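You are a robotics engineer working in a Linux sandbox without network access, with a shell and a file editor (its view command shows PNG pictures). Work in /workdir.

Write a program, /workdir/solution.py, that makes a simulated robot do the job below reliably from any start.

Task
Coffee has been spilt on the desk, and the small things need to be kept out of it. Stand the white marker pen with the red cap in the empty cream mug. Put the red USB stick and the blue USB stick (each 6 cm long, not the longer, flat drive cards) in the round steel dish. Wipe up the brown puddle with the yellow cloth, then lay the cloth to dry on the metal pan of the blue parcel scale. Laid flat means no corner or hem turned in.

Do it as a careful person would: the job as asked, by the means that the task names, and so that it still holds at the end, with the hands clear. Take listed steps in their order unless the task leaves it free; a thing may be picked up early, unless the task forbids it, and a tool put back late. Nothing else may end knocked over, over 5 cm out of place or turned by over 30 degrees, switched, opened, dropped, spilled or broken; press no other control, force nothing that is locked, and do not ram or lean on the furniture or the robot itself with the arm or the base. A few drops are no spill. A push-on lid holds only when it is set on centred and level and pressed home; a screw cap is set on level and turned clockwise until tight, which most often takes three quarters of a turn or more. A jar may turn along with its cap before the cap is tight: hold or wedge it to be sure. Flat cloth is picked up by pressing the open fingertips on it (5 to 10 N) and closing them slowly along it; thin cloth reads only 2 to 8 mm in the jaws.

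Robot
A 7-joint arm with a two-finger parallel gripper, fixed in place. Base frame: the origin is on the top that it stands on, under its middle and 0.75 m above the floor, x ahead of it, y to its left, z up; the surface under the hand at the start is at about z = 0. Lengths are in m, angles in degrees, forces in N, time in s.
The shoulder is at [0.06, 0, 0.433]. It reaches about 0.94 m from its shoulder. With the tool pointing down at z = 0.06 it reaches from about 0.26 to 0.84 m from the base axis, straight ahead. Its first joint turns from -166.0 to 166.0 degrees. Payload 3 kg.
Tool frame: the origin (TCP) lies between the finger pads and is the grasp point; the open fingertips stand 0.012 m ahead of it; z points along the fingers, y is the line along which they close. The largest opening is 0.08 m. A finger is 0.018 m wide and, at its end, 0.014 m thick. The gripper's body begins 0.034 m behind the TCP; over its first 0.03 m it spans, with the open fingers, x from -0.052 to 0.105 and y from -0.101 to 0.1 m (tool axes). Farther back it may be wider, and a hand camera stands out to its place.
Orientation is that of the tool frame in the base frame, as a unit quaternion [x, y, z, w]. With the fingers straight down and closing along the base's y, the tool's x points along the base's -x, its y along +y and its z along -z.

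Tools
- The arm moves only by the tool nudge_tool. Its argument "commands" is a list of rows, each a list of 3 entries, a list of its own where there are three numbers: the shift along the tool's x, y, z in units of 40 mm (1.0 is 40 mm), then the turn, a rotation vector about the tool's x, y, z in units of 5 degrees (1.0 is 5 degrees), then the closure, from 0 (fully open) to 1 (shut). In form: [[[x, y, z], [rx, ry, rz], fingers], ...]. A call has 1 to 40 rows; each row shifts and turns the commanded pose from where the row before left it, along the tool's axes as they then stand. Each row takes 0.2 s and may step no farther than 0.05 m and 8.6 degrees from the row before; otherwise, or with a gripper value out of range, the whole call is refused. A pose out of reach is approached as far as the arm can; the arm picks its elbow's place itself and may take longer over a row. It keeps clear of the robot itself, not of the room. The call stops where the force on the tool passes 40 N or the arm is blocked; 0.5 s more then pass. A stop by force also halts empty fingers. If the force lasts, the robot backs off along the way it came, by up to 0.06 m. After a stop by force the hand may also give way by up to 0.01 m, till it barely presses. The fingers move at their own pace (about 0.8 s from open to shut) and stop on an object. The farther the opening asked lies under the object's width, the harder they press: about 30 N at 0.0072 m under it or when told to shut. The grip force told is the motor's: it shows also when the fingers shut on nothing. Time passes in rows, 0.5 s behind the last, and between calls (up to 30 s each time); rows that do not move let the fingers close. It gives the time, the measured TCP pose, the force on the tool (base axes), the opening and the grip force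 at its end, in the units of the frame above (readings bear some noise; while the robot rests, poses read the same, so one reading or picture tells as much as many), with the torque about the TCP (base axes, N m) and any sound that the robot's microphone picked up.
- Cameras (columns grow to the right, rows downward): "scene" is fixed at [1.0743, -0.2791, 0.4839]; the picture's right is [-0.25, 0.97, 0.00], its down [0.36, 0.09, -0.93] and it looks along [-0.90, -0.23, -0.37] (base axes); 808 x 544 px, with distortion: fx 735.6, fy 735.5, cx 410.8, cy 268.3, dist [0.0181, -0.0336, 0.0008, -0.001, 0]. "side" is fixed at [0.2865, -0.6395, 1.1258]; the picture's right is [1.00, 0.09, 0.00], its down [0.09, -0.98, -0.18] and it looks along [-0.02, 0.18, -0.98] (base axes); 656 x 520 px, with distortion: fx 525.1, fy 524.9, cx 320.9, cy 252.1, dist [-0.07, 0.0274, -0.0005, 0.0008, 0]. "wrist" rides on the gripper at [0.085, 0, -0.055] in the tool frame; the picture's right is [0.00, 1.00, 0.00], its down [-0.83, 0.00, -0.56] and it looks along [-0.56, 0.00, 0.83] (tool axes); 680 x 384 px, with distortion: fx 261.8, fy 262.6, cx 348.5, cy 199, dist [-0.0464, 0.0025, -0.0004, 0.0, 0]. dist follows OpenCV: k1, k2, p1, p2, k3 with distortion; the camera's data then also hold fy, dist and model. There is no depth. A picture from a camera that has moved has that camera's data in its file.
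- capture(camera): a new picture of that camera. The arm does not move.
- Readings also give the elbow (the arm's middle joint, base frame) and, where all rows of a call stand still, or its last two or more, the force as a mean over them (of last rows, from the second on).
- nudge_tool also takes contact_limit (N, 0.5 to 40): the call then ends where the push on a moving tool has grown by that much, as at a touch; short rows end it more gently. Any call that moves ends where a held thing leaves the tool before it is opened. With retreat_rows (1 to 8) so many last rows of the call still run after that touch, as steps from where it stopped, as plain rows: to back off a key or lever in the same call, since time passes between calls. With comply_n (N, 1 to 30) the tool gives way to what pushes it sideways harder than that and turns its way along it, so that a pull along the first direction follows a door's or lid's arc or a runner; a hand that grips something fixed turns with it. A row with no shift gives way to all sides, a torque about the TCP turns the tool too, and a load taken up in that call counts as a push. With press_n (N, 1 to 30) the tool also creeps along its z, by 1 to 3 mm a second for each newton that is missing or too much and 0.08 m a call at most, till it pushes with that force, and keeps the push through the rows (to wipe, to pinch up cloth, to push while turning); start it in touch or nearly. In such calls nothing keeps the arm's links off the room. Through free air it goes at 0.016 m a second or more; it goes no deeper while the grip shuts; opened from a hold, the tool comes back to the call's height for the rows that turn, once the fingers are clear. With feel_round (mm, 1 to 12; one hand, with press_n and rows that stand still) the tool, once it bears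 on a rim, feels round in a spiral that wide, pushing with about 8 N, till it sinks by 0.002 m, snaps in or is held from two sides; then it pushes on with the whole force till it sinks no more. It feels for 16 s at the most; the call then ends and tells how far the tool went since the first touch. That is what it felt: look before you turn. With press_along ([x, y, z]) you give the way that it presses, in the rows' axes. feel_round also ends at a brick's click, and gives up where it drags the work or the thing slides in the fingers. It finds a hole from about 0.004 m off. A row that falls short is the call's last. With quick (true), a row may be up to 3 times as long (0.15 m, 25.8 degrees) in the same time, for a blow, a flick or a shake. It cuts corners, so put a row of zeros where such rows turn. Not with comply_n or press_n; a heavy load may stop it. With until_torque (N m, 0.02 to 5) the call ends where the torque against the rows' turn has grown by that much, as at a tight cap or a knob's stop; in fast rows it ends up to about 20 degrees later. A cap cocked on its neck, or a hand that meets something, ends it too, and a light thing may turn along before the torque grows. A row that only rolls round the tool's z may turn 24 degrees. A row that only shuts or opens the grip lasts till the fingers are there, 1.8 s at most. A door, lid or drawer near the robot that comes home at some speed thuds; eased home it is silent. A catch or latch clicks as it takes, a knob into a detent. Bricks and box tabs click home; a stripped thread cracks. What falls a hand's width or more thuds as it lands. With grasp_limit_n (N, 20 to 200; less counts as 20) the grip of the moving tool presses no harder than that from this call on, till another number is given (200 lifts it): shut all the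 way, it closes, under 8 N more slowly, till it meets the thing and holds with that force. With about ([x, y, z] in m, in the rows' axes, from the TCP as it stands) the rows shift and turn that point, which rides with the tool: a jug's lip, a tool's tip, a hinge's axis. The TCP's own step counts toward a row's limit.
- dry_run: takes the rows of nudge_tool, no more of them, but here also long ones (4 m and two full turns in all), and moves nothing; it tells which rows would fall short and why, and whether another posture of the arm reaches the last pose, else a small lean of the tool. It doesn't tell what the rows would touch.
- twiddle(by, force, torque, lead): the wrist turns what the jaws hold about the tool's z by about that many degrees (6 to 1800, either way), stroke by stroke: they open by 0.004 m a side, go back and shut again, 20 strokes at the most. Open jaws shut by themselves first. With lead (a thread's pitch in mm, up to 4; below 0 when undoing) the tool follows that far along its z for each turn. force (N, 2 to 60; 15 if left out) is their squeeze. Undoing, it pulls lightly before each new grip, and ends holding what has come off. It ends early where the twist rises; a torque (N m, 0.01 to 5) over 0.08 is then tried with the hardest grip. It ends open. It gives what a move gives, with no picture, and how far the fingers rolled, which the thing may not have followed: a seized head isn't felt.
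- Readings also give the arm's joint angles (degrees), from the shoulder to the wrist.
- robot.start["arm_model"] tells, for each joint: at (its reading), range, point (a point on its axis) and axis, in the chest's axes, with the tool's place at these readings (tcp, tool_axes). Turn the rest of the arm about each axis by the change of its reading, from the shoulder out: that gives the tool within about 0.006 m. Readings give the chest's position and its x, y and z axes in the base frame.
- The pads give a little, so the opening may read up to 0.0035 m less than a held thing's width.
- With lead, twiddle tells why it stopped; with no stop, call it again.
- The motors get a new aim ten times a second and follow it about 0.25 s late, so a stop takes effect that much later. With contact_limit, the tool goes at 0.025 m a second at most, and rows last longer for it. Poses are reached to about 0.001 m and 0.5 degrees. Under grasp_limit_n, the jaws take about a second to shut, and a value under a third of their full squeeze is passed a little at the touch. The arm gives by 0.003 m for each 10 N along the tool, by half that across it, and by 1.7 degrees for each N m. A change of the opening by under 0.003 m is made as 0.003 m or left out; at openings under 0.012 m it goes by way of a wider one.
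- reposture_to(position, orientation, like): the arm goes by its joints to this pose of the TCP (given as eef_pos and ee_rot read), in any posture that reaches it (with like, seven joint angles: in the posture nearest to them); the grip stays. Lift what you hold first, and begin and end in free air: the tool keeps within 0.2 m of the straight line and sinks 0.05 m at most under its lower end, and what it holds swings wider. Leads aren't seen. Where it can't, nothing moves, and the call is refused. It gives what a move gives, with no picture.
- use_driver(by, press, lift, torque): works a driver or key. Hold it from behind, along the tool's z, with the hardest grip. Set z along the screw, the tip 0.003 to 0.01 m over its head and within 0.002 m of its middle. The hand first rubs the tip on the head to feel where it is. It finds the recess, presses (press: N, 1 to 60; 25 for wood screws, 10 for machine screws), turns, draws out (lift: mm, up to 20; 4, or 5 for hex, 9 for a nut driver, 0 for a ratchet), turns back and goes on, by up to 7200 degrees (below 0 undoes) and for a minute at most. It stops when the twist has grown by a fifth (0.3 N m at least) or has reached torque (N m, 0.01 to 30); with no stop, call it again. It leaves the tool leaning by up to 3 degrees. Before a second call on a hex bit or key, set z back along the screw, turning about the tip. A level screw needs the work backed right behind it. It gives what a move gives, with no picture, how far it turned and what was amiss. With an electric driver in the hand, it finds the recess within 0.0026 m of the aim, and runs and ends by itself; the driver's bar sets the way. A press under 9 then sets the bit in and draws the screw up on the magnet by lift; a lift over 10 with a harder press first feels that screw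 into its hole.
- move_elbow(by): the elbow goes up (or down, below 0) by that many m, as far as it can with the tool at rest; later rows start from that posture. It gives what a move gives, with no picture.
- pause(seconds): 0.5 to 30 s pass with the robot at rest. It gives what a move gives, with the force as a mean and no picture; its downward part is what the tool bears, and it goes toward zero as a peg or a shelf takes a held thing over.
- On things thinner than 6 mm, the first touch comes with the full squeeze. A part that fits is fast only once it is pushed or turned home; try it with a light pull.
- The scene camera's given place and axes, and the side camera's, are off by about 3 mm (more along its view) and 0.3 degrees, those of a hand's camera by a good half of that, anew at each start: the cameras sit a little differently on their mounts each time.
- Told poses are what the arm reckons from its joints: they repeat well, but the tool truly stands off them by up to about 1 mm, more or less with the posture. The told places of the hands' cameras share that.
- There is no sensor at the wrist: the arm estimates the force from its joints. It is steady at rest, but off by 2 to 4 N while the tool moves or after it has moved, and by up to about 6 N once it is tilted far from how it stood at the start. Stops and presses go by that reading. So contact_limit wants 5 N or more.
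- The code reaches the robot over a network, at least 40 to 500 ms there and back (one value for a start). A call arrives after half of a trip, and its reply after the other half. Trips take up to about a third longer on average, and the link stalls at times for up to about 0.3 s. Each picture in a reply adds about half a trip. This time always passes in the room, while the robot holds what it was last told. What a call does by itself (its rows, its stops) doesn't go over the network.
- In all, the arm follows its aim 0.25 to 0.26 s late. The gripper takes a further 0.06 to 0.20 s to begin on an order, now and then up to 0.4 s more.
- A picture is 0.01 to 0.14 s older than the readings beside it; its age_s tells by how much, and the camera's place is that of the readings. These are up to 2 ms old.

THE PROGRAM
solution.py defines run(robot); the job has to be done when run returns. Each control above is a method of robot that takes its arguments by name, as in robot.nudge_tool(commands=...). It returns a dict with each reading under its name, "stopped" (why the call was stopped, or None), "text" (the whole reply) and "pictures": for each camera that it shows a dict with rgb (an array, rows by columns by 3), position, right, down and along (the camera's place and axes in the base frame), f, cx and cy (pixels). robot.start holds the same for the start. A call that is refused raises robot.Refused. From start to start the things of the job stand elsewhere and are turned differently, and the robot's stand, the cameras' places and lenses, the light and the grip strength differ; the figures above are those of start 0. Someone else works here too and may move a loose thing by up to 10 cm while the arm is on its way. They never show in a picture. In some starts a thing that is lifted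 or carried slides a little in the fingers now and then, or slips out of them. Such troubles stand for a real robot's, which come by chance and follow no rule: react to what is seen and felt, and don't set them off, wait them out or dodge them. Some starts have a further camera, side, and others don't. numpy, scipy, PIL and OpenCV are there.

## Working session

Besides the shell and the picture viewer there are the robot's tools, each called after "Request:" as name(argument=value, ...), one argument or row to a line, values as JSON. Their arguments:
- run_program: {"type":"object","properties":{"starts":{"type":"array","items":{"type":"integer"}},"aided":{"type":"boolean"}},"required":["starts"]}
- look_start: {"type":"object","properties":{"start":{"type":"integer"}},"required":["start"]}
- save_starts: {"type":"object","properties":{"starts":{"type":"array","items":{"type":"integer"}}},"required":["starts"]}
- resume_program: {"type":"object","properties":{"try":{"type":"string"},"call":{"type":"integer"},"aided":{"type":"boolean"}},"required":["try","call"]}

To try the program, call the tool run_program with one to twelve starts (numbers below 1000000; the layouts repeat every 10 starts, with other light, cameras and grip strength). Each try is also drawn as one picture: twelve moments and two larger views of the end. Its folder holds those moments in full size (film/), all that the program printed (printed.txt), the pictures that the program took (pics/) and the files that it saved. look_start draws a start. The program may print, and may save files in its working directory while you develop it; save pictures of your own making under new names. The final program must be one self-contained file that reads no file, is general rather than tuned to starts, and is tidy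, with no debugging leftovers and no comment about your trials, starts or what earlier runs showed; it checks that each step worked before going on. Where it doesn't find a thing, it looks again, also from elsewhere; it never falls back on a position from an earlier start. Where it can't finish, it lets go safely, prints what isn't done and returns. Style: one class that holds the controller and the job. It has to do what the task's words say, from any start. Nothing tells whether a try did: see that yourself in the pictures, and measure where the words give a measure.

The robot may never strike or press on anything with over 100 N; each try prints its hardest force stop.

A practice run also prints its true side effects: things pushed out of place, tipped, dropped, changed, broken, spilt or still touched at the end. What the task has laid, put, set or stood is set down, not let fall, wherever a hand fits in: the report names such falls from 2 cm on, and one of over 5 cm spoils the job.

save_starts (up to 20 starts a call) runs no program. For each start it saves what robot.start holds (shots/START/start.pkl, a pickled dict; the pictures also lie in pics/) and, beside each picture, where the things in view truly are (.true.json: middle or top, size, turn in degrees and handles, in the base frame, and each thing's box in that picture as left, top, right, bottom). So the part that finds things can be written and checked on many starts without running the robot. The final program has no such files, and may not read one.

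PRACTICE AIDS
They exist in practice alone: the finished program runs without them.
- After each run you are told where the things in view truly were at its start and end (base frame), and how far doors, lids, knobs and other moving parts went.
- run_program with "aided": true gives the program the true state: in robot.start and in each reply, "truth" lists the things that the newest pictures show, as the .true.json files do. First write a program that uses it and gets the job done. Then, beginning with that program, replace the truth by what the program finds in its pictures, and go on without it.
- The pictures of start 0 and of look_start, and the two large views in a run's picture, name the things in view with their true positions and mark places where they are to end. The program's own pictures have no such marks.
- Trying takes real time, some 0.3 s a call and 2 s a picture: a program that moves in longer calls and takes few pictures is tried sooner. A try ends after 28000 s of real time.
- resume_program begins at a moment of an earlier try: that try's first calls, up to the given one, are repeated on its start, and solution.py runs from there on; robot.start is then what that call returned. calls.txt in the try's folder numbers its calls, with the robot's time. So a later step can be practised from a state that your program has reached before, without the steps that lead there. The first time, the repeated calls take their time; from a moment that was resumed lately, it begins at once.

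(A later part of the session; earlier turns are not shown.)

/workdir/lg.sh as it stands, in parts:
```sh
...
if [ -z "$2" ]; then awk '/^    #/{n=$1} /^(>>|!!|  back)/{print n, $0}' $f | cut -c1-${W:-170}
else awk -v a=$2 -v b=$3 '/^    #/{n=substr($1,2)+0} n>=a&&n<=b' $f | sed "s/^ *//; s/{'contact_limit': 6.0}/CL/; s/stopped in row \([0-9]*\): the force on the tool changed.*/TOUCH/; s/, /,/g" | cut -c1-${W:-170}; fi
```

Request:
run_program(
  starts=[80,81,82,83,84,85,86,87,88,89],
  aided=true,
)

```text
start 80: the program ran to its end; ended at 398 s after 290 calls; force stops 0; side effects: none; picture: runs/023_start80/film.png
truly, at the start (base frame, m): marker pen middle [0.156, -0.171, 0.009], turned -15.0 degrees; mug top [0.262, -0.445, 0.007], turned -135.0 degrees; usb stick middle [0.235, -0.576, 0.005], turned -125.0 degrees; dish top [0.156, -0.367, 0.014], turned -138.0 degrees; usb stick middle [0.115, -0.699, 0.005], turned -167.0 degrees; yellow microfibre cloth middle [0.456, -0.46, 0.003], its own corners [[0.57, -0.452, 0.003], [0.451, -0.35, 0.006], [0.346, -0.467, 0.003], [0.465, -0.569, 0.005]], 100% lying open; parcel scale pan top [0.317, -0.687, 0.032], turned 135.0 degrees; mug middle [0.249, -0.458, 0.048], turned -135.0 degrees; scale tare key middle [0.346, -0.57, 0.024], slid to -0.0 (shut 0.0, open 0.002); steel parts dish middle [0.156, -0.367, 0.021], turned -138.0 degrees
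truly, at the end (base frame, m): marker pen middle [0.25, -0.434, 0.073], turned 141.0 degrees; mug top [0.262, -0.445, 0.007], turned -135.0 degrees; usb stick middle [0.138, -0.384, 0.019], turned -60.0 degrees; dish top [0.156, -0.367, 0.014], turned -138.0 degrees; usb stick middle [0.176, -0.367, 0.019], turned -90.0 degrees; yellow microfibre cloth middle [0.315, -0.689, 0.035], its own corners [[0.318, -0.576, 0.035], [0.205, -0.685, 0.037], [0.313, -0.798, 0.035], [0.424, -0.688, 0.036]], 100% lying open; parcel scale pan top [0.317, -0.687, 0.032], turned 135.0 degrees; scale pan middle [0.316, -0.688, 0.03], slid to -0.0 (shut 0.0, open 0.004); parcel scale middle [0.332, -0.672, 0.011], turned 135.0 degrees; scale tare key middle [0.346, -0.57, 0.024], slid to -0.0 (shut 0.0, open 0.002); mug middle [0.249, -0.458, 0.048], turned -135.0 degrees; bud pot lid middle [0.202, -0.937, 0.081], turned 135.0 degrees; cotton bud middle [0.212, -0.923, 0.04], turned -38.0 degrees; cotton bud middle [0.199, -0.92, 0.04], turned 7.0 degrees; cotton bud middle [0.219, -0.935, 0.04], turned -83.0 degrees; cotton bud middle [0.188, -0.926, 0.04], turned 52.0 degrees
truly, parts that move: scale tare key slides from 0 (shut) to 2 (open) mm: -0 at the start, -0 to -0 on the way, -0 at the end; scale pan slides from 0 (shut) to 4 (open) mm: -0 at the start, -0 to 0.6 on the way, -0 at the end; spray head slides from 0 (shut) to 5 (open) mm: 0 at the start, 0 to 0 on the way, 0 at the end
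The job is done.

start 81: the program ran to its end; ended at 347 s after 265 calls; force stops 0; side effects: none; picture: runs/023_start81/film.png
truly, at the start (base frame, m): marker pen middle [0.274, 0.112, 0.009], turned 3.0 degrees; mug top [0.542, -0.151, 0.007], turned 165.0 degrees; usb stick middle [0.499, -0.253, 0.005], turned 152.0 degrees; dish top [0.37, -0.21, 0.014], turned 180.0 degrees; usb stick middle [0.552, -0.404, 0.005], turned 13.0 degrees; yellow microfibre cloth middle [0.648, -0.004, 0.003], its own corners [[0.723, 0.083, 0.003], [0.566, 0.071, 0.006], [0.575, -0.086, 0.003], [0.732, -0.074, 0.005]], 100% lying open; parcel scale pan top [0.71, -0.262, 0.032], turned 180.0 degrees; mug middle [0.525, -0.147, 0.048], turned 165.0 degrees
truly, at the end (base frame, m): marker pen middle [0.544, -0.134, 0.073], turned 80.0 degrees; mug top [0.542, -0.151, 0.007], turned 165.0 degrees; usb stick middle [0.349, -0.219, 0.019], turned 150.0 degrees; dish top [0.37, -0.21, 0.014], turned 180.0 degrees; usb stick middle [0.369, -0.19, 0.019], turned -180.0 degrees; yellow microfibre cloth middle [0.708, -0.264, 0.035], its own corners [[0.633, -0.178, 0.035], [0.624, -0.335, 0.037], [0.779, -0.345, 0.035], [0.787, -0.188, 0.037]], 100% lying open; parcel scale pan top [0.71, -0.262, 0.032], turned 180.0 degrees; scale pan middle [0.71, -0.263, 0.03], slid to -0.0 (shut 0.0, open 0.004); parcel scale middle [0.71, -0.24, 0.011], turned 180.0 degrees; scale tare key middle [0.648, -0.158, 0.024], slid to -0.0 (shut 0.0, open 0.002); mug middle [0.525, -0.147, 0.048], turned 165.0 degrees; bud pot lid middle [0.805, -0.52, 0.081], turned 180.0 degrees; cotton bud middle [0.803, -0.503, 0.04], turned 7.0 degrees; cotton bud middle [0.791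, -0.51, 0.04], turned 52.0 degrees; cotton bud middle [0.816, -0.507, 0.04], turned -38.0 degrees; cotton bud middle [0.788, -0.522, 0.04], turned 97.0 degrees
truly, parts that move: scale tare key slides from 0 (shut) to 2 (open) mm: -0 at the start, -0 to -0 on the way, -0 at the end; scale pan slides from 0 (shut) to 4 (open) mm: -0 at the start, -0 to 0.5 on the way, -0 at the end; spray head slides from 0 (shut) to 5 (open) mm: 0 at the start, 0 to 0 on the way, 0 at the end
The job is done.

start 82: the program ran to its end; ended at 320 s after 296 calls; force stops 0; side effects: none; picture: runs/023_start82/film.png
truly, at the start (base frame, m): marker pen middle [0.25, 0.299, 0.009], turned -33.0 degrees; mug top [0.41, 0.226, 0.007], turned -45.0 degrees; usb stick middle [0.27, 0.157, 0.005], turned -156.0 degrees; dish top [0.375, 0.078, 0.014], turned -135.0 degrees; usb stick middle [0.556, 0.009, 0.005], turned -2.0 degrees; yellow microfibre cloth middle [0.425, 0.42, 0.003], its own corners [[0.417, 0.535, 0.003], [0.314, 0.415, 0.006], [0.431, 0.311, 0.003], [0.534, 0.43, 0.005]], 100% lying open; parcel scale pan top [0.652, 0.282, 0.032], turned -135.0 degrees; mug middle [0.423, 0.214, 0.048], turned -45.0 degrees; steel parts dish middle [0.375, 0.078, 0.021], turned -135.0 degrees; spray head middle [0.658, -0.064, 0.124], slid to 0.0 (shut 0.0, open 0.005); paper note middle [0.734, 0.122, 0.601], its own corners [[0.727, 0.175, 0.6], [0.681, 0.115, 0.6], [0.741, 0.069, 0.6], [0.787, 0.129, 0.6]], 100% lying open; spare heat sink middle [0.474, -0.049, 0.016], turned -135.0 degrees; returned memory module middle [0.276, 0.014, 0.002], turned -121.0 degrees; scale tare key middle [0.535, 0.311, 0.024], slid to -0.0 (shut 0.0, open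 0.002); paste pot lid middle [0.375, -0.134, 0.023], turned -135.0 degrees; screen cleaner middle [0.658, -0.064, 0.056], turned -135.0 degrees
truly, at the end (base frame, m): marker pen middle [0.403, 0.209, 0.073], turned 65.0 degrees; mug top [0.41, 0.226, 0.007], turned -45.0 degrees; usb stick middle [0.36, 0.093, 0.019], turned -150.0 degrees; dish top [0.375, 0.078, 0.014], turned -135.0 degrees; usb stick middle [0.384, 0.057, 0.019], turned 15.0 degrees; yellow microfibre cloth middle [0.652, 0.28, 0.035], its own corners [[0.539, 0.28, 0.035], [0.649, 0.17, 0.037], [0.76, 0.279, 0.035], [0.649, 0.389, 0.036]], 100% lying open; parcel scale pan top [0.652, 0.282, 0.032], turned -135.0 degrees; scale pan middle [0.652, 0.281, 0.03], slid to -0.0 (shut 0.0, open 0.004); parcel scale middle [0.636, 0.297, 0.011], turned -135.0 degrees; scale tare key middle [0.535, 0.311, 0.024], slid to -0.0 (shut 0.0, open 0.002); mug middle [0.423, 0.214, 0.048], turned -45.0 degrees; bud pot lid middle [0.902, 0.166, 0.081], turned -135.0 degrees; cotton bud middle [0.888, 0.177, 0.04], turned 52.0 degrees; cotton bud middle [0.884, 0.164, 0.04], turned 97.0 degrees; cotton bud middle [0.9, 0.184, 0.04], turned 7.0 degrees; cotton bud middle [0.891, 0.153, 0.04], turned 142.0 degrees
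truly, parts that move: spray head slides from 0 (shut) to 5 (open) mm: 0 at the start, 0 to 0 on the way, 0 at the end; scale tare key slides from 0 (shut) to 2 (open) mm: -0 at the start, -0 to -0 on the way, -0 at the end; scale pan slides from 0 (shut) to 4 (open) mm: -0 at the start, -0 to 0.4 on the way, -0 at the end
Trouble: the blue stick slipped out of the fingers.
The job is done.

start 83: the program ran to its end; ended at 405 s after 330 calls; force stops 0; side effects: none; picture: runs/023_start83/film.png
truly, at the start (base frame, m): marker pen middle [0.198, 0.267, 0.009], turned -111.0 degrees; mug top [0.389, 0.211, 0.007], turned -146.0 degrees; usb stick middle [0.595, 0.235, 0.005], turned 157.0 degrees; dish top [0.484, 0.091, 0.014], turned 45.0 degrees; usb stick middle [0.657, 0.12, 0.005], turned -89.0 degrees; yellow microfibre cloth middle [0.496, 0.42, 0.003], its own corners [[0.488, 0.535, 0.003], [0.385, 0.415, 0.006], [0.502, 0.311, 0.003], [0.605, 0.43, 0.005]], 100% lying open; parcel scale pan top [0.723, 0.281, 0.032], turned -135.0 degrees; spray head middle [0.728, -0.064, 0.124], slid to 0.0 (shut 0.0, open 0.005); spare heat sink middle [0.544, -0.049, 0.016], turned -135.0 degrees; steel parts dish middle [0.484, 0.091, 0.021], turned 45.0 degrees; paste pot lid middle [0.445, -0.134, 0.023], turned -135.0 degrees; rescue disc middle [0.523, -0.212, 0.063], turned -135.0 degrees; thermal paste pot middle [0.445, -0.134, 0.012], turned -135.0 degrees; screen cleaner middle [0.728, -0.064, 0.056], turned -135.0 degrees; pen pot middle [0.658, -0.148, 0.049], turned -135.0 degrees; backup disc middle [0.543, -0.232, 0.063], turned -135.0 degrees
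truly, at the end (base frame, m): marker pen middle [0.375, 0.206, 0.071], turned 20.0 degrees; mug top [0.389, 0.211, 0.007], turned -146.0 degrees; usb stick middle [0.51, 0.091, 0.019], turned 75.0 degrees; dish top [0.484, 0.091, 0.014], turned 45.0 degrees; usb stick middle [0.462, 0.102, 0.019], turned 105.0 degrees; yellow microfibre cloth middle [0.721, 0.28, 0.035], its own corners [[0.607, 0.282, 0.035], [0.717, 0.17, 0.036], [0.83, 0.279, 0.035], [0.718, 0.389, 0.036]], 100% lying open; parcel scale pan top [0.723, 0.281, 0.032], turned -135.0 degrees; scale pan middle [0.723, 0.281, 0.03], slid to -0.0 (shut 0.0, open 0.004); parcel scale middle [0.707, 0.297, 0.011], turned -135.0 degrees; scale tare key middle [0.605, 0.311, 0.024], slid to -0.0 (shut 0.0, open 0.002); bud pot lid middle [0.972, 0.166, 0.081], turned -135.0 degrees; cotton bud middle [0.959, 0.177, 0.04], turned 52.0 degrees; cotton bud middle [0.955, 0.164, 0.04], turned 97.0 degrees; cotton bud middle [0.97, 0.183, 0.04], turned 7.0 degrees; cotton bud middle [0.962, 0.153, 0.04], turned 142.0 degrees; cotton bud middle [0.983, 0.18, 0.04], turned -38.0 degrees
truly, parts that move: spray head slides from 0 (shut) to 5 (open) mm: 0 at the start, 0 to 0 on the way, 0 at the end; scale tare key slides from 0 (shut) to 2 (open) mm: -0 at the start, -0 to -0 on the way, -0 at the end; scale pan slides from 0 (shut) to 4 (open) mm: -0 at the start, -0 to 0.4 on the way, -0 at the end; top pedestal drawer slides from 0 (shut) to 455 (open) mm: 0 at the start, 0 to 0 on the way, 0 at the end
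Trouble: the fingers did not get the red stick.
The job is done.

start 84: the program ran to its end; ended at 320 s after 278 calls; force stops 0; side effects: none; picture: runs/023_start84/film.png
truly, at the start (base frame, m): marker pen middle [0.264, 0.051, 0.009], turned 5.0 degrees; mug top [0.48, 0.089, 0.007], turned 157.0 degrees; usb stick middle [0.492, -0.216, 0.005], turned -140.0 degrees; dish top [0.37, -0.21, 0.014], turned 180.0 degrees; usb stick middle [0.725, -0.416, 0.005], turned -104.0 degrees; yellow microfibre cloth middle [0.648, -0.004, 0.003], its own corners [[0.723, 0.083, 0.003], [0.566, 0.071, 0.006], [0.575, -0.086, 0.003], [0.732, -0.074, 0.005]], 100% lying open; parcel scale pan top [0.71, -0.262, 0.032], turned 180.0 degrees; mug middle [0.464, 0.096, 0.048], turned 157.0 degrees; scale tare key middle [0.648, -0.158, 0.024], slid to -0.0 (shut 0.0, open 0.002); steel parts dish middle [0.37, -0.21, 0.021], turned 180.0 degrees
truly, at the end (base frame, m): marker pen middle [0.477, 0.106, 0.073], turned 109.0 degrees; mug top [0.48, 0.089, 0.007], turned 157.0 degrees; usb stick middle [0.391, -0.226, 0.019], turned -105.0 degrees; dish top [0.37, -0.21, 0.014], turned 180.0 degrees; usb stick middle [0.341, -0.208, 0.019], turned -119.0 degrees; yellow microfibre cloth middle [0.708, -0.265, 0.035], its own corners [[0.631, -0.181, 0.035], [0.625, -0.337, 0.037], [0.781, -0.344, 0.035], [0.786, -0.188, 0.036]], 100% lying open; parcel scale pan top [0.71, -0.262, 0.032], turned 180.0 degrees; scale pan middle [0.71, -0.263, 0.03], slid to -0.0 (shut 0.0, open 0.004); parcel scale middle [0.71, -0.24, 0.011], turned 180.0 degrees; scale tare key middle [0.648, -0.158, 0.024], slid to -0.0 (shut 0.0, open 0.002); bud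 pot lid middle [0.805, -0.52, 0.081], turned 180.0 degrees; cotton bud middle [0.803, -0.503, 0.04], turned 7.0 degrees; cotton bud middle [0.791, -0.51, 0.04], turned 52.0 degrees; cotton bud middle [0.816, -0.507, 0.04], turned -38.0 degrees; cotton bud middle [0.788, -0.522, 0.04], turned 97.0 degrees; cotton bud pot middle [0.805, -0.52, 0.041], turned 180.0 degrees
truly, parts that move: scale tare key slides from 0 (shut) to 2 (open) mm: -0 at the start, -0 to -0 on the way, -0 at the end; scale pan slides from 0 (shut) to 4 (open) mm: -0 at the start, -0 to 0.6 on the way, -0 at the end; spray head slides from 0 (shut) to 5 (open) mm: 0 at the start, 0 to 0 on the way, 0 at the end
The job is done.

start 85: the program ran to its end; ended at 386 s after 333 calls; force stops 0; side effects: none; picture: runs/023_start85/film.png
truly, at the start (base frame, m): marker pen middle [0.266, 0.177, 0.009], turned -171.0 degrees; mug top [0.514, 0.121, 0.007], turned -45.0 degrees; usb stick middle [0.366, 0.156, 0.005], turned -141.0 degrees; dish top [0.41, 0.042, 0.014], turned -135.0 degrees; usb stick middle [0.724, -0.006, 0.005], turned -111.0 degrees; yellow microfibre cloth middle [0.46, 0.385, 0.003], its own corners [[0.452, 0.499, 0.003], [0.35, 0.38, 0.006], [0.467, 0.275, 0.003], [0.569, 0.395, 0.005]], 100% lying open; parcel scale pan top [0.687, 0.246, 0.032], turned -135.0 degrees; scale tare key middle [0.57, 0.276, 0.024], slid to -0.0 (shut 0.0, open 0.002); mug middle [0.527, 0.108, 0.048], turned -45.0 degrees; steel parts dish middle [0.41, 0.042, 0.021], turned -135.0 degrees; parcel scale middle [0.672, 0.262, 0.011], turned -135.0 degrees; scale pan middle [0.688, 0.246, 0.03], slid to -0.0 (shut 0.0, open 0.004)
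truly, at the end (base frame, m): marker pen middle [0.527, 0.109, 0.073], turned 139.0 degrees; mug top [0.514, 0.121, 0.007], turned -45.0 degrees; usb stick middle [0.432, 0.027, 0.019], turned -105.0 degrees; dish top [0.41, 0.042, 0.014], turned -135.0 degrees; usb stick middle [0.393, 0.038, 0.019], turned -91.0 degrees; yellow microfibre cloth middle [0.688, 0.247, 0.035], its own corners [[0.574, 0.249, 0.035], [0.684, 0.137, 0.037], [0.796, 0.246, 0.035], [0.684, 0.356, 0.037]], 100% lying open; parcel scale pan top [0.687, 0.246, 0.032], turned -135.0 degrees; scale pan middle [0.688, 0.246, 0.03], slid to -0.0 (shut 0.0, open 0.004); parcel scale middle [0.672, 0.262, 0.011], turned -135.0 degrees; scale tare key middle [0.57, 0.276, 0.024], slid to -0.0 (shut 0.0, open 0.002); mug middle [0.527, 0.108, 0.048], turned -45.0 degrees; bud pot lid middle [0.937, 0.131, 0.081], turned -135.0 degrees; cotton bud middle [0.923, 0.141, 0.04], turned 52.0 degrees; cotton bud middle [0.92, 0.129, 0.04], turned 97.0 degrees; cotton bud middle [0.935, 0.148, 0.04], turned 7.0 degrees; cotton bud middle [0.926, 0.117, 0.04], turned 142.0 degrees
truly, parts that move: scale tare key slides from 0 (shut) to 2 (open) mm: -0 at the start, -0 to -0 on the way, -0 at the end; scale pan slides from 0 (shut) to 4 (open) mm: -0 at the start, -0 to 0.5 on the way, -0 at the end; spray head slides from 0 (shut) to 5 (open) mm: 0 at the start, 0 to 0 on the way, 0 at the end; top pedestal drawer slides from 0 (shut) to 455 (open) mm: 0 at the start, 0 to 0 on the way, 0 at the end
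Trouble: the marker slipped out of the fingers.
Trouble: the red stick slipped out of the fingers.
The job is done.

start 86: the program ran to its end; ended at 335 s after 277 calls; force stops 0; side effects: none; picture: runs/023_start86/film.png
truly, at the start (base frame, m): marker pen middle [0.209, 0.242, 0.009], turned 84.0 degrees; mug top [0.41, 0.226, 0.007], turned -45.0 degrees; usb stick middle [0.51, 0.131, 0.005], turned -87.0 degrees; dish top [0.375, 0.078, 0.014], turned -135.0 degrees; usb stick middle [0.716, 0.067, 0.005], turned 4.0 degrees; yellow microfibre cloth middle [0.425, 0.42, 0.003], its own corners [[0.417, 0.535, 0.003], [0.315, 0.415, 0.006], [0.432, 0.311, 0.003], [0.534, 0.43, 0.005]], 100% lying open; parcel scale pan top [0.652, 0.281, 0.032], turned -135.0 degrees; mug middle [0.423, 0.214, 0.048], turned -45.0 degrees; scale tare key middle [0.535, 0.311, 0.024], slid to -0.0 (shut 0.0, open 0.002); scale pan middle [0.652, 0.281, 0.03], slid to -0.0 (shut 0.0, open 0.004); parcel scale middle [0.636, 0.297, 0.011], turned -135.0 degrees; steel parts dish middle [0.375, 0.078, 0.021], turned -135.0 degrees; spare heat sink middle [0.474, -0.049, 0.016], turned -135.0 degrees; spray head middle [0.658, -0.064, 0.124], slid to 0.0 (shut 0.0, open 0.005); returned memory module middle [0.276, 0.014, 0.002], turned -121.0 degrees; paper note middle [0.734, 0.122, 0.601], its own corners [[0.727, 0.175, 0.6], [0.681, 0.114, 0.6], [0.741, 0.069, 0.6], [0.787, 0.129, 0.6]], 100% lying open
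truly, at the end (base frame, m): marker pen middle [0.405, 0.21, 0.073], turned -101.0 degrees; mug top [0.41, 0.226, 0.007], turned -45.0 degrees; usb stick middle [0.385, 0.055, 0.019], turned -135.0 degrees; dish top [0.375, 0.078, 0.014], turned -135.0 degrees; usb stick middle [0.368, 0.1, 0.019], turned 15.0 degrees; yellow microfibre cloth middle [0.653, 0.278, 0.035], its own corners [[0.54, 0.28, 0.035], [0.648, 0.167, 0.037], [0.761, 0.275, 0.035], [0.652, 0.388, 0.036]], 100% lying open; parcel scale pan top [0.652, 0.281, 0.032], turned -135.0 degrees; scale pan middle [0.652, 0.281, 0.03], slid to -0.0 (shut 0.0, open 0.004); parcel scale middle [0.636, 0.297, 0.011], turned -135.0 degrees; scale tare key middle [0.535, 0.311, 0.024], slid to -0.0 (shut 0.0, open 0.002); mug middle [0.423, 0.214, 0.048], turned -45.0 degrees; bud pot lid middle [0.902, 0.166, 0.081], turned -135.0 degrees; cotton bud middle [0.888, 0.177, 0.04], turned 52.0 degrees; cotton bud middle [0.884, 0.164, 0.04], turned 97.0 degrees; cotton bud middle [0.9, 0.183, 0.04], turned 7.0 degrees; cotton bud middle [0.891, 0.153, 0.04], turned 142.0 degrees
truly, parts that move: scale tare key slides from 0 (shut) to 2 (open) mm: -0 at the start, -0 to -0 on the way, -0 at the end; scale pan slides from 0 (shut) to 4 (open) mm: -0 at the start, -0 to 0.5 on the way, -0 at the end; spray head slides from 0 (shut) to 5 (open) mm: 0 at the start, 0 to 0 on the way, 0 at the end; top pedestal drawer slides from 0 (shut) to 455 (open) mm: 0 at the start, 0 to 0 on the way, 0 at the end
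The job is done.

start 87: the program ran to its end; ended at 485 s after 348 calls; force stops 0; side effects: none; picture: runs/023_start87/film.png
truly, at the start (base frame, m): marker pen middle [0.309, 0.302, 0.009], turned 129.0 degrees; mug top [0.467, 0.171, 0.007], turned -40.0 degrees; usb stick middle [0.56, 0.075, 0.005], turned 28.0 degrees; dish top [0.332, 0.106, 0.014], turned 134.0 degrees; usb stick middle [0.792, -0.032, 0.005], turned -98.0 degrees; yellow microfibre cloth middle [0.46, 0.385, 0.003], its own corners [[0.452, 0.499, 0.003], [0.35, 0.38, 0.006], [0.467, 0.276, 0.003], [0.569, 0.395, 0.005]], 100% lying open; parcel scale pan top [0.687, 0.246, 0.032], turned -135.0 degrees; mug middle [0.481, 0.159, 0.048], turned -40.0 degrees; steel parts dish middle [0.332, 0.106, 0.021], turned 134.0 degrees; scale tare key middle [0.57, 0.276, 0.024], slid to -0.0 (shut 0.0, open 0.002); spare heat sink middle [0.509, -0.085, 0.016], turned -135.0 degrees; spray head middle [0.693, -0.099, 0.124], slid to 0.0 (shut 0.0, open 0.005); returned memory module middle [0.311, -0.021, 0.002], turned -121.0 degrees; scale pan middle [0.688, 0.246, 0.03], slid to -0.0 (shut 0.0, open 0.004); parcel scale middle [0.672, 0.262, 0.011], turned -135.0 degrees; screen cleaner middle [0.693, -0.099, 0.056], turned -135.0 degrees
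truly, at the end (base frame, m): marker pen middle [0.473, 0.153, 0.072], turned 108.0 degrees; mug top [0.467, 0.171, 0.007], turned -40.0 degrees; usb stick middle [0.341, 0.126, 0.019], turned -15.0 degrees; dish top [0.333, 0.106, 0.014], turned 134.0 degrees; usb stick middle [0.338, 0.084, 0.019], turned -164.0 degrees; yellow microfibre cloth middle [0.687, 0.244, 0.035], its own corners [[0.573, 0.244, 0.035], [0.685, 0.133, 0.037], [0.796, 0.243, 0.035], [0.683, 0.353, 0.036]], 100% lying open; parcel scale pan top [0.687, 0.246, 0.032], turned -135.0 degrees; scale pan middle [0.688, 0.246, 0.03], slid to -0.0 (shut 0.0, open 0.004); parcel scale middle [0.672, 0.262, 0.011], turned -135.0 degrees; scale tare key middle [0.57, 0.276, 0.024], slid to -0.0 (shut 0.0, open 0.002); mug middle [0.481, 0.159, 0.048], turned -40.0 degrees; bud pot lid middle [0.937, 0.131, 0.081], turned -135.0 degrees; cotton bud middle [0.923, 0.142, 0.04], turned 52.0 degrees; cotton bud middle [0.92, 0.129, 0.04], turned 97.0 degrees; cotton bud middle [0.935, 0.148, 0.04], turned 7.0 degrees; cotton bud middle [0.926, 0.117, 0.04], turned 142.0 degrees
truly, parts that move: scale tare key slides from 0 (shut) to 2 (open) mm: -0 at the start, -0 to -0 on the way, -0 at the end; spray head slides from 0 (shut) to 5 (open) mm: 0 at the start, 0 to 0 on the way, 0 at the end; scale pan slides from 0 (shut) to 4 (open) mm: -0 at the start, -0 to 0.5 on the way, -0 at the end; top pedestal drawer slides from 0 (shut) to 455 (open) mm: 0 at the start, 0 to 0 on the way, 0 at the end
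Trouble: the marker is not where it was.
Trouble: the hand met something on its way to the marker.
The job is done.

start 88: the program ran to its end; ended at 424 s after 293 calls; force stops 0; side effects: none; picture: runs/023_start88/film.png
truly, at the start (base frame, m): marker pen middle [0.259, -0.093, 0.009], turned -93.0 degrees; mug top [0.45, -0.18, 0.007], turned -90.0 degrees; usb stick middle [0.513, -0.3, 0.005], turned 27.0 degrees; dish top [0.32, -0.26, 0.014], turned 180.0 degrees; usb stick middle [0.559, -0.541, 0.005], turned 47.0 degrees; yellow microfibre cloth middle [0.598, -0.054, 0.003], its own corners [[0.673, 0.033, 0.003], [0.516, 0.021, 0.006], [0.525, -0.136, 0.003], [0.682, -0.124, 0.005]], 100% lying open; parcel scale pan top [0.66, -0.312, 0.032], turned 180.0 degrees; mug middle [0.45, -0.198, 0.048], turned -90.0 degrees; steel parts dish middle [0.32, -0.26, 0.021], turned 180.0 degrees; scale tare key middle [0.598, -0.208, 0.024], slid to -0.0 (shut 0.0, open 0.002); scale pan middle [0.66, -0.313, 0.03], slid to -0.0 (shut 0.0, open 0.004); parcel scale middle [0.66, -0.29, 0.011], turned 180.0 degrees; returned memory module middle [0.205, -0.235, 0.002], turned -166.0 degrees; spare heat sink middle [0.3, -0.42, 0.016], turned 180.0 degrees; spray head middle [0.42, -0.56, 0.124], slid to 0.0 (shut 0.0, open 0.005); paper note middle [0.605, -0.483, 0.601], its own corners [[0.637, -0.44, 0.6], [0.562, -0.451, 0.6], [0.572, -0.526, 0.6], [0.648, -0.516, 0.6]], 100% lying open
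truly, at the end (base frame, m): marker pen middle [0.431, -0.183, 0.074], turned 1.0 degrees; mug top [0.45, -0.18, 0.007], turned -90.0 degrees; usb stick middle [0.308, -0.284, 0.019], turned -30.0 degrees; dish top [0.32, -0.26, 0.014], turned 180.0 degrees; usb stick middle [0.314, -0.238, 0.019], turned 165.0 degrees; yellow microfibre cloth middle [0.658, -0.313, 0.035], its own corners [[0.581, -0.229, 0.035], [0.576, -0.385, 0.037], [0.732, -0.392, 0.035], [0.735, -0.236, 0.036]], 100% lying open; parcel scale pan top [0.66, -0.312, 0.032], turned 180.0 degrees; scale pan middle [0.66, -0.313, 0.03], slid to -0.0 (shut 0.0, open 0.004); parcel scale middle [0.66, -0.29, 0.011], turned 180.0 degrees; scale tare key middle [0.598, -0.208, 0.024], slid to -0.0 (shut 0.0, open 0.002); bud pot lid middle [0.755, -0.57, 0.081], turned 180.0 degrees; mug middle [0.45, -0.198, 0.048], turned -90.0 degrees; cotton bud middle [0.753, -0.553, 0.04], turned 7.0 degrees; cotton bud middle [0.741, -0.56, 0.04], turned 52.0 degrees; cotton bud middle [0.766, -0.557, 0.04], turned -38.0 degrees; cotton bud middle [0.738, -0.572, 0.04], turned 97.0 degrees
truly, parts that move: scale tare key slides from 0 (shut) to 2 (open) mm: -0 at the start, -0 to -0 on the way, -0 at the end; scale pan slides from 0 (shut) to 4 (open) mm: -0 at the start, -0 to 0.5 on the way, -0 at the end; spray head slides from 0 (shut) to 5 (open) mm: 0 at the start, 0 to 0 on the way, 0 at the end
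The job is done.

start 89: the program ran to its end; ended at 383 s after 294 calls; force stops 0; side effects: none; picture: runs/023_start89/film.png
truly, at the start (base frame, m): marker pen middle [0.344, -0.023, 0.009], turned 107.0 degrees; mug top [0.514, -0.239, 0.007], turned -171.0 degrees; usb stick middle [0.443, -0.386, 0.005], turned 46.0 degrees; usb stick middle [0.545, -0.577, 0.005], turned -69.0 degrees; yellow microfibre cloth middle [0.598, -0.053, 0.003], its own corners [[0.673, 0.033, 0.003], [0.516, 0.021, 0.006], [0.525, -0.135, 0.003], [0.682, -0.124, 0.005]], 100% lying open; parcel scale pan top [0.66, -0.312, 0.032], turned 180.0 degrees; mug middle [0.496, -0.242, 0.048], turned -171.0 degrees; scale tare key middle [0.598, -0.208, 0.024], slid to -0.0 (shut 0.0, open 0.002); steel parts dish middle [0.32, -0.26, 0.021], turned 180.0 degrees; spray head middle [0.42, -0.56, 0.124], slid to 0.0 (shut 0.0, open 0.005); scale pan middle [0.66, -0.312, 0.03], slid to -0.0 (shut 0.0, open 0.004); paper note middle [0.605, -0.483, 0.601], its own corners [[0.638, -0.44, 0.6], [0.562, -0.45, 0.6], [0.573, -0.526, 0.6], [0.648, -0.515, 0.6]], 100% lying open; parcel scale middle [0.66, -0.29, 0.011], turned 180.0 degrees; spare heat sink middle [0.3, -0.42, 0.016], turned -180.0 degrees; screen cleaner middle [0.42, -0.56, 0.056], turned -180.0 degrees; returned memory module middle [0.205, -0.235, 0.002], turned -166.0 degrees
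truly, at the end (base frame, m): marker pen middle [0.522, -0.223, 0.072], turned -119.0 degrees; mug top [0.514, -0.239, 0.007], turned -171.0 degrees; usb stick middle [0.309, -0.247, 0.019], turned 60.0 degrees; usb stick middle [0.343, -0.268, 0.019], turned -105.0 degrees; yellow microfibre cloth middle [0.659, -0.316, 0.035], its own corners [[0.582, -0.234, 0.035], [0.577, -0.39, 0.038], [0.733, -0.395, 0.035], [0.735, -0.238, 0.037]], 100% lying open; parcel scale pan top [0.66, -0.312, 0.032], turned 180.0 degrees; scale pan middle [0.66, -0.312, 0.03], slid to -0.0 (shut 0.0, open 0.004); parcel scale middle [0.66, -0.29, 0.011], turned 180.0 degrees; scale tare key middle [0.598, -0.208, 0.024], slid to -0.0 (shut 0.0, open 0.002); mug middle [0.496, -0.242, 0.048], turned -171.0 degrees; bud pot lid middle [0.755, -0.57, 0.081], turned -180.0 degrees; cotton bud middle [0.753, -0.553, 0.04], turned 7.0 degrees; cotton bud middle [0.741, -0.559, 0.04], turned 52.0 degrees; cotton bud middle [0.766, -0.556, 0.04], turned -38.0 degrees; cotton bud middle [0.738, -0.572, 0.04], turned 97.0 degrees; cotton bud middle [0.772, -0.568, 0.04], turned -83.0 degrees
truly, parts that move: scale tare key slides from 0 (shut) to 2 (open) mm: -0 at the start, -0 to -0 on the way, -0 at the end; spray head slides from 0 (shut) to 5 (open) mm: 0 at the start, 0 to 0 on the way, 0 at the end; scale pan slides from 0 (shut) to 4 (open) mm: -0 at the start, -0 to 0.4 on the way, -0 at the end; top pedestal drawer slides from 0 (shut) to 455 (open) mm: 0 at the start, 0 to 0 on the way, 0 at the end
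Trouble: the marker slipped out of the fingers.
The job is done.
```

```bash
cd /workdir; cp -r src src_v6; grep -B16 -m1 "did not get" runs/023_start83/log.txt | grep -v " cap" | sed "s/{'contact_limit': 6.0}/CL/" | cut -c1-150; grep -A40 -m1 "did not get" runs/023_start83/log.txt | grep "TRUE usb\|grasp=\|measure" | cut -c1-130; echo; grep -B16 -m1 "met something" runs/023_start87/log.txt | grep -v " cap"| sed "s/{'contact_limit': 6.0}/CL/; s/grip={[^}]*}//" | cut -c1-150;  grep "grasp=.*upends" runs/023_start87/log.txt | sed "s/grip={[^}]*}//"; grep "TRUE marker" runs/023_start87/log.txt | head -4; grep -h "left the tool" runs/023*/log.txt | cut -c1-60
```

```text
    #81 t 91.4 5  <[580,225,184] y23 t11> F [-0.1, 0.3, 0.5] gap 0.08 0.0 q [12,31,11,114,-7,48,5]  
    #83 t 92.6 2  <[618,238,183] y23 t12> F [-1.2, 0.7, 0.6] gap 0.08 0.0 q [14,36,10,103,-8,54,5]  
    #85 t 94.6 2  <[604,275,184] y23 t11> F [-3.0, -0.7, -0.5] gap 0.08 0.1 q [16,36,12,103,-8,53,8]  
  = measure red stick {centre=[601,232,4] axis=[-922,387,0] yaw=157.2 lift=0 misfit=0.006665} cpu0.2
  = choose {grasp=<[599,232,15] y11 t-12> gap=0.05 pitch=-12 cost=13.16 total=13.6} cpu0.0
    #88 t 97.7 5  <[592,230,89] y11 t-11> F [-1.1, -0.2, 2.3] gap 0.0501 0.0 q [24,40,-2,123,-15,5,26]  
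    #89 t 100.0 8 CL <[598,232,61] y11 t-11> F [-1.9, 1.1, 3.4] gap 0.0501 0.1 q [24,45,-2,120,-15,3,26]  
  = lower 0 cpu0.0
  = still_there red stick [1,0,0] cpu0.0
    #91 t 103.2 12 CL <[600,231,16] y11 t-11> F [-0.5, 2.1, 2.8] gap 0.0501 0.1 q [25,52,-3,115,-15,0,26]  
  = lower 0 cpu0.0
    #92 t 104.6 1  <[600,231,16] y11 t-11> F [0.3, 1.3, 1.7] gap 0.0 19.9 q [24,52,-2,115,-15,0,26]  
!! pick RuntimeError('the fingers did not get the red stick')
        TRUE usb stick1 [[0.515,0.214,0.005],159.0,0]
  = measure red stick {centre=[523,211,4] axis=[-940,341,0] yaw=160 lift=0 misfit=0.002586} cpu0.2
  = measure red stick {centre=[523,211,4] axis=[-929,370,0] yaw=158.3 lift=0 misfit=0.003852} cpu0.2
  = choose {grasp=<[523,211,13] y-201 t0> gap=0.036 pitch=0 cost=6.005 total=6.815} cpu0.0
        TRUE usb stick1 [[0.507,0.092,0.076],75.0,0]
  = measure dish {centre=[487,90,42] score=0.5472} cpu0.0

    #73 t 77.9 3  <[257,238,181] y50 t19> F [0.2, 1.6, 1.2] gap 0.08 0.1 q [45,3,6,159,0,38,0]  
    #75 t 79.2 1  <[282,270,179] y50 t20> F [-0.1, 0.0, 0.1] gap 0.08 0.2 q [45,8,6,151,-2,41,1]  
    #77 t 80.8 2  <[251,295,181] y50 t19> F [0.7, 1.4, 0.0] gap 0.08 0.1 q [47,8,9,152,1,40,5]  
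  = measure marker {centre=[254,237,9] axis=[-655,755,0] yaw=130.9 lift=0 misfit=0.006845} cpu0.3
  = choose {grasp=<[286,200,17] y-49 t31> gap=0.042 pitch=32  upends=True cost=9.826 total=10.59} cpu0.1
    #80 t 87.0 18  <[296,189,87] y-49 t31> F [-0.3, 1.8, 0.8] gap 0.042 0.0 q [20,24,11,154,74,28,6]  
    #81 t 89.4 8 CL <[286,200,63] y-48 t31> F [0.2, 1.2, 1.4] gap 0.042 0.0 q [20,30,13,152,80,26,1]  
  = lower 0 cpu0.0
  = still_there marker [3,-3,0] cpu0.0
    #83 t 92.9 12 CL <[288,197,25] y-48 t32> F [0.9, 2.3, 0.7] gap 0.042 0.1 q [19,38,13,147,85,24,-7] stopped in row 12: the force on the tool change
    #84 t 94.1 2 CL <[289,198,24] y-48 t32> F [-1.1, 3.6, 1.3] gap 0.042 0.0 q [19,38,13,146,85,24,-7] stopped in row 2: the force on the tool changed
  = lower 0.006759 cpu0.0
!! pick RuntimeError('the hand met something on its way to the marker')
  = choose {grasp=<[279,342,17] y-231 t31> gap=0.042 pitch=32  upends=True cost=0.7791 total=1.327} cpu0.0
  = choose {grasp=<[286,200,17] y-49 t31> gap=0.042 pitch=32  upends=True cost=9.826 total=10.59} cpu0.1
  = choose {grasp=<[267,222,16] y-229 t13> gap=0.042 pitch=14  upends=False cost=9.967 total=10.87} cpu0.0
  = choose {grasp=<[641,233,49] y-158 t22> gap=0.042 pitch=22  upends=True cost=9.181 total=10.33} cpu0.0
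>> bring_marker {grasp=<[641,233,49] y-158 t22> gap=0.042 pitch=22  upends=True cost=9.181 total=10.33}
        TRUE marker pen [[0.309,0.302,0.009],129.0,0]
        TRUE marker pen [[0.253,0.233,0.008],131.0,145]
        TRUE marker pen [[0.681,0.248,0.04],21.0,145]
        TRUE marker pen [[0.455,0.305,0.183],124.0,97]
    #128 t 129.8 8  <[552,11,90] y-18 t-11> F [1.4, -0.1, 0.
    #59 t 54.0 5  <[325,186,90] y8 t21> F [-0.3, -1.1, -2.0]
    #122 t 127.9 5  <[378,165,81] y38 t11> F [-0.4, -0.8, -2
    #59 t 65.9 5  <[359,-80,88] y-73 t31> F [-0.7, 0.4, 0.7]
```

```bash
cd /workdir && cat build.sh && wc -l src/*.py
```

```text
#!/bin/sh
# build.sh [debug [extra.py]]
cd /workdir; cat src/a_head.py src/b_vision.py src/c_arm.py src/d_job.py > solution.py
[ -n "$1" ] && cat src/z_debug.py >> solution.py
[ -n "$2" ] && cat $2 >> solution.py
python3 -c "import solution"
   60 src/a_head.py
  599 src/b_vision.py
  153 src/c_arm.py
 1035 src/d_job.py
   71 src/z_debug.py
 1918 total
```

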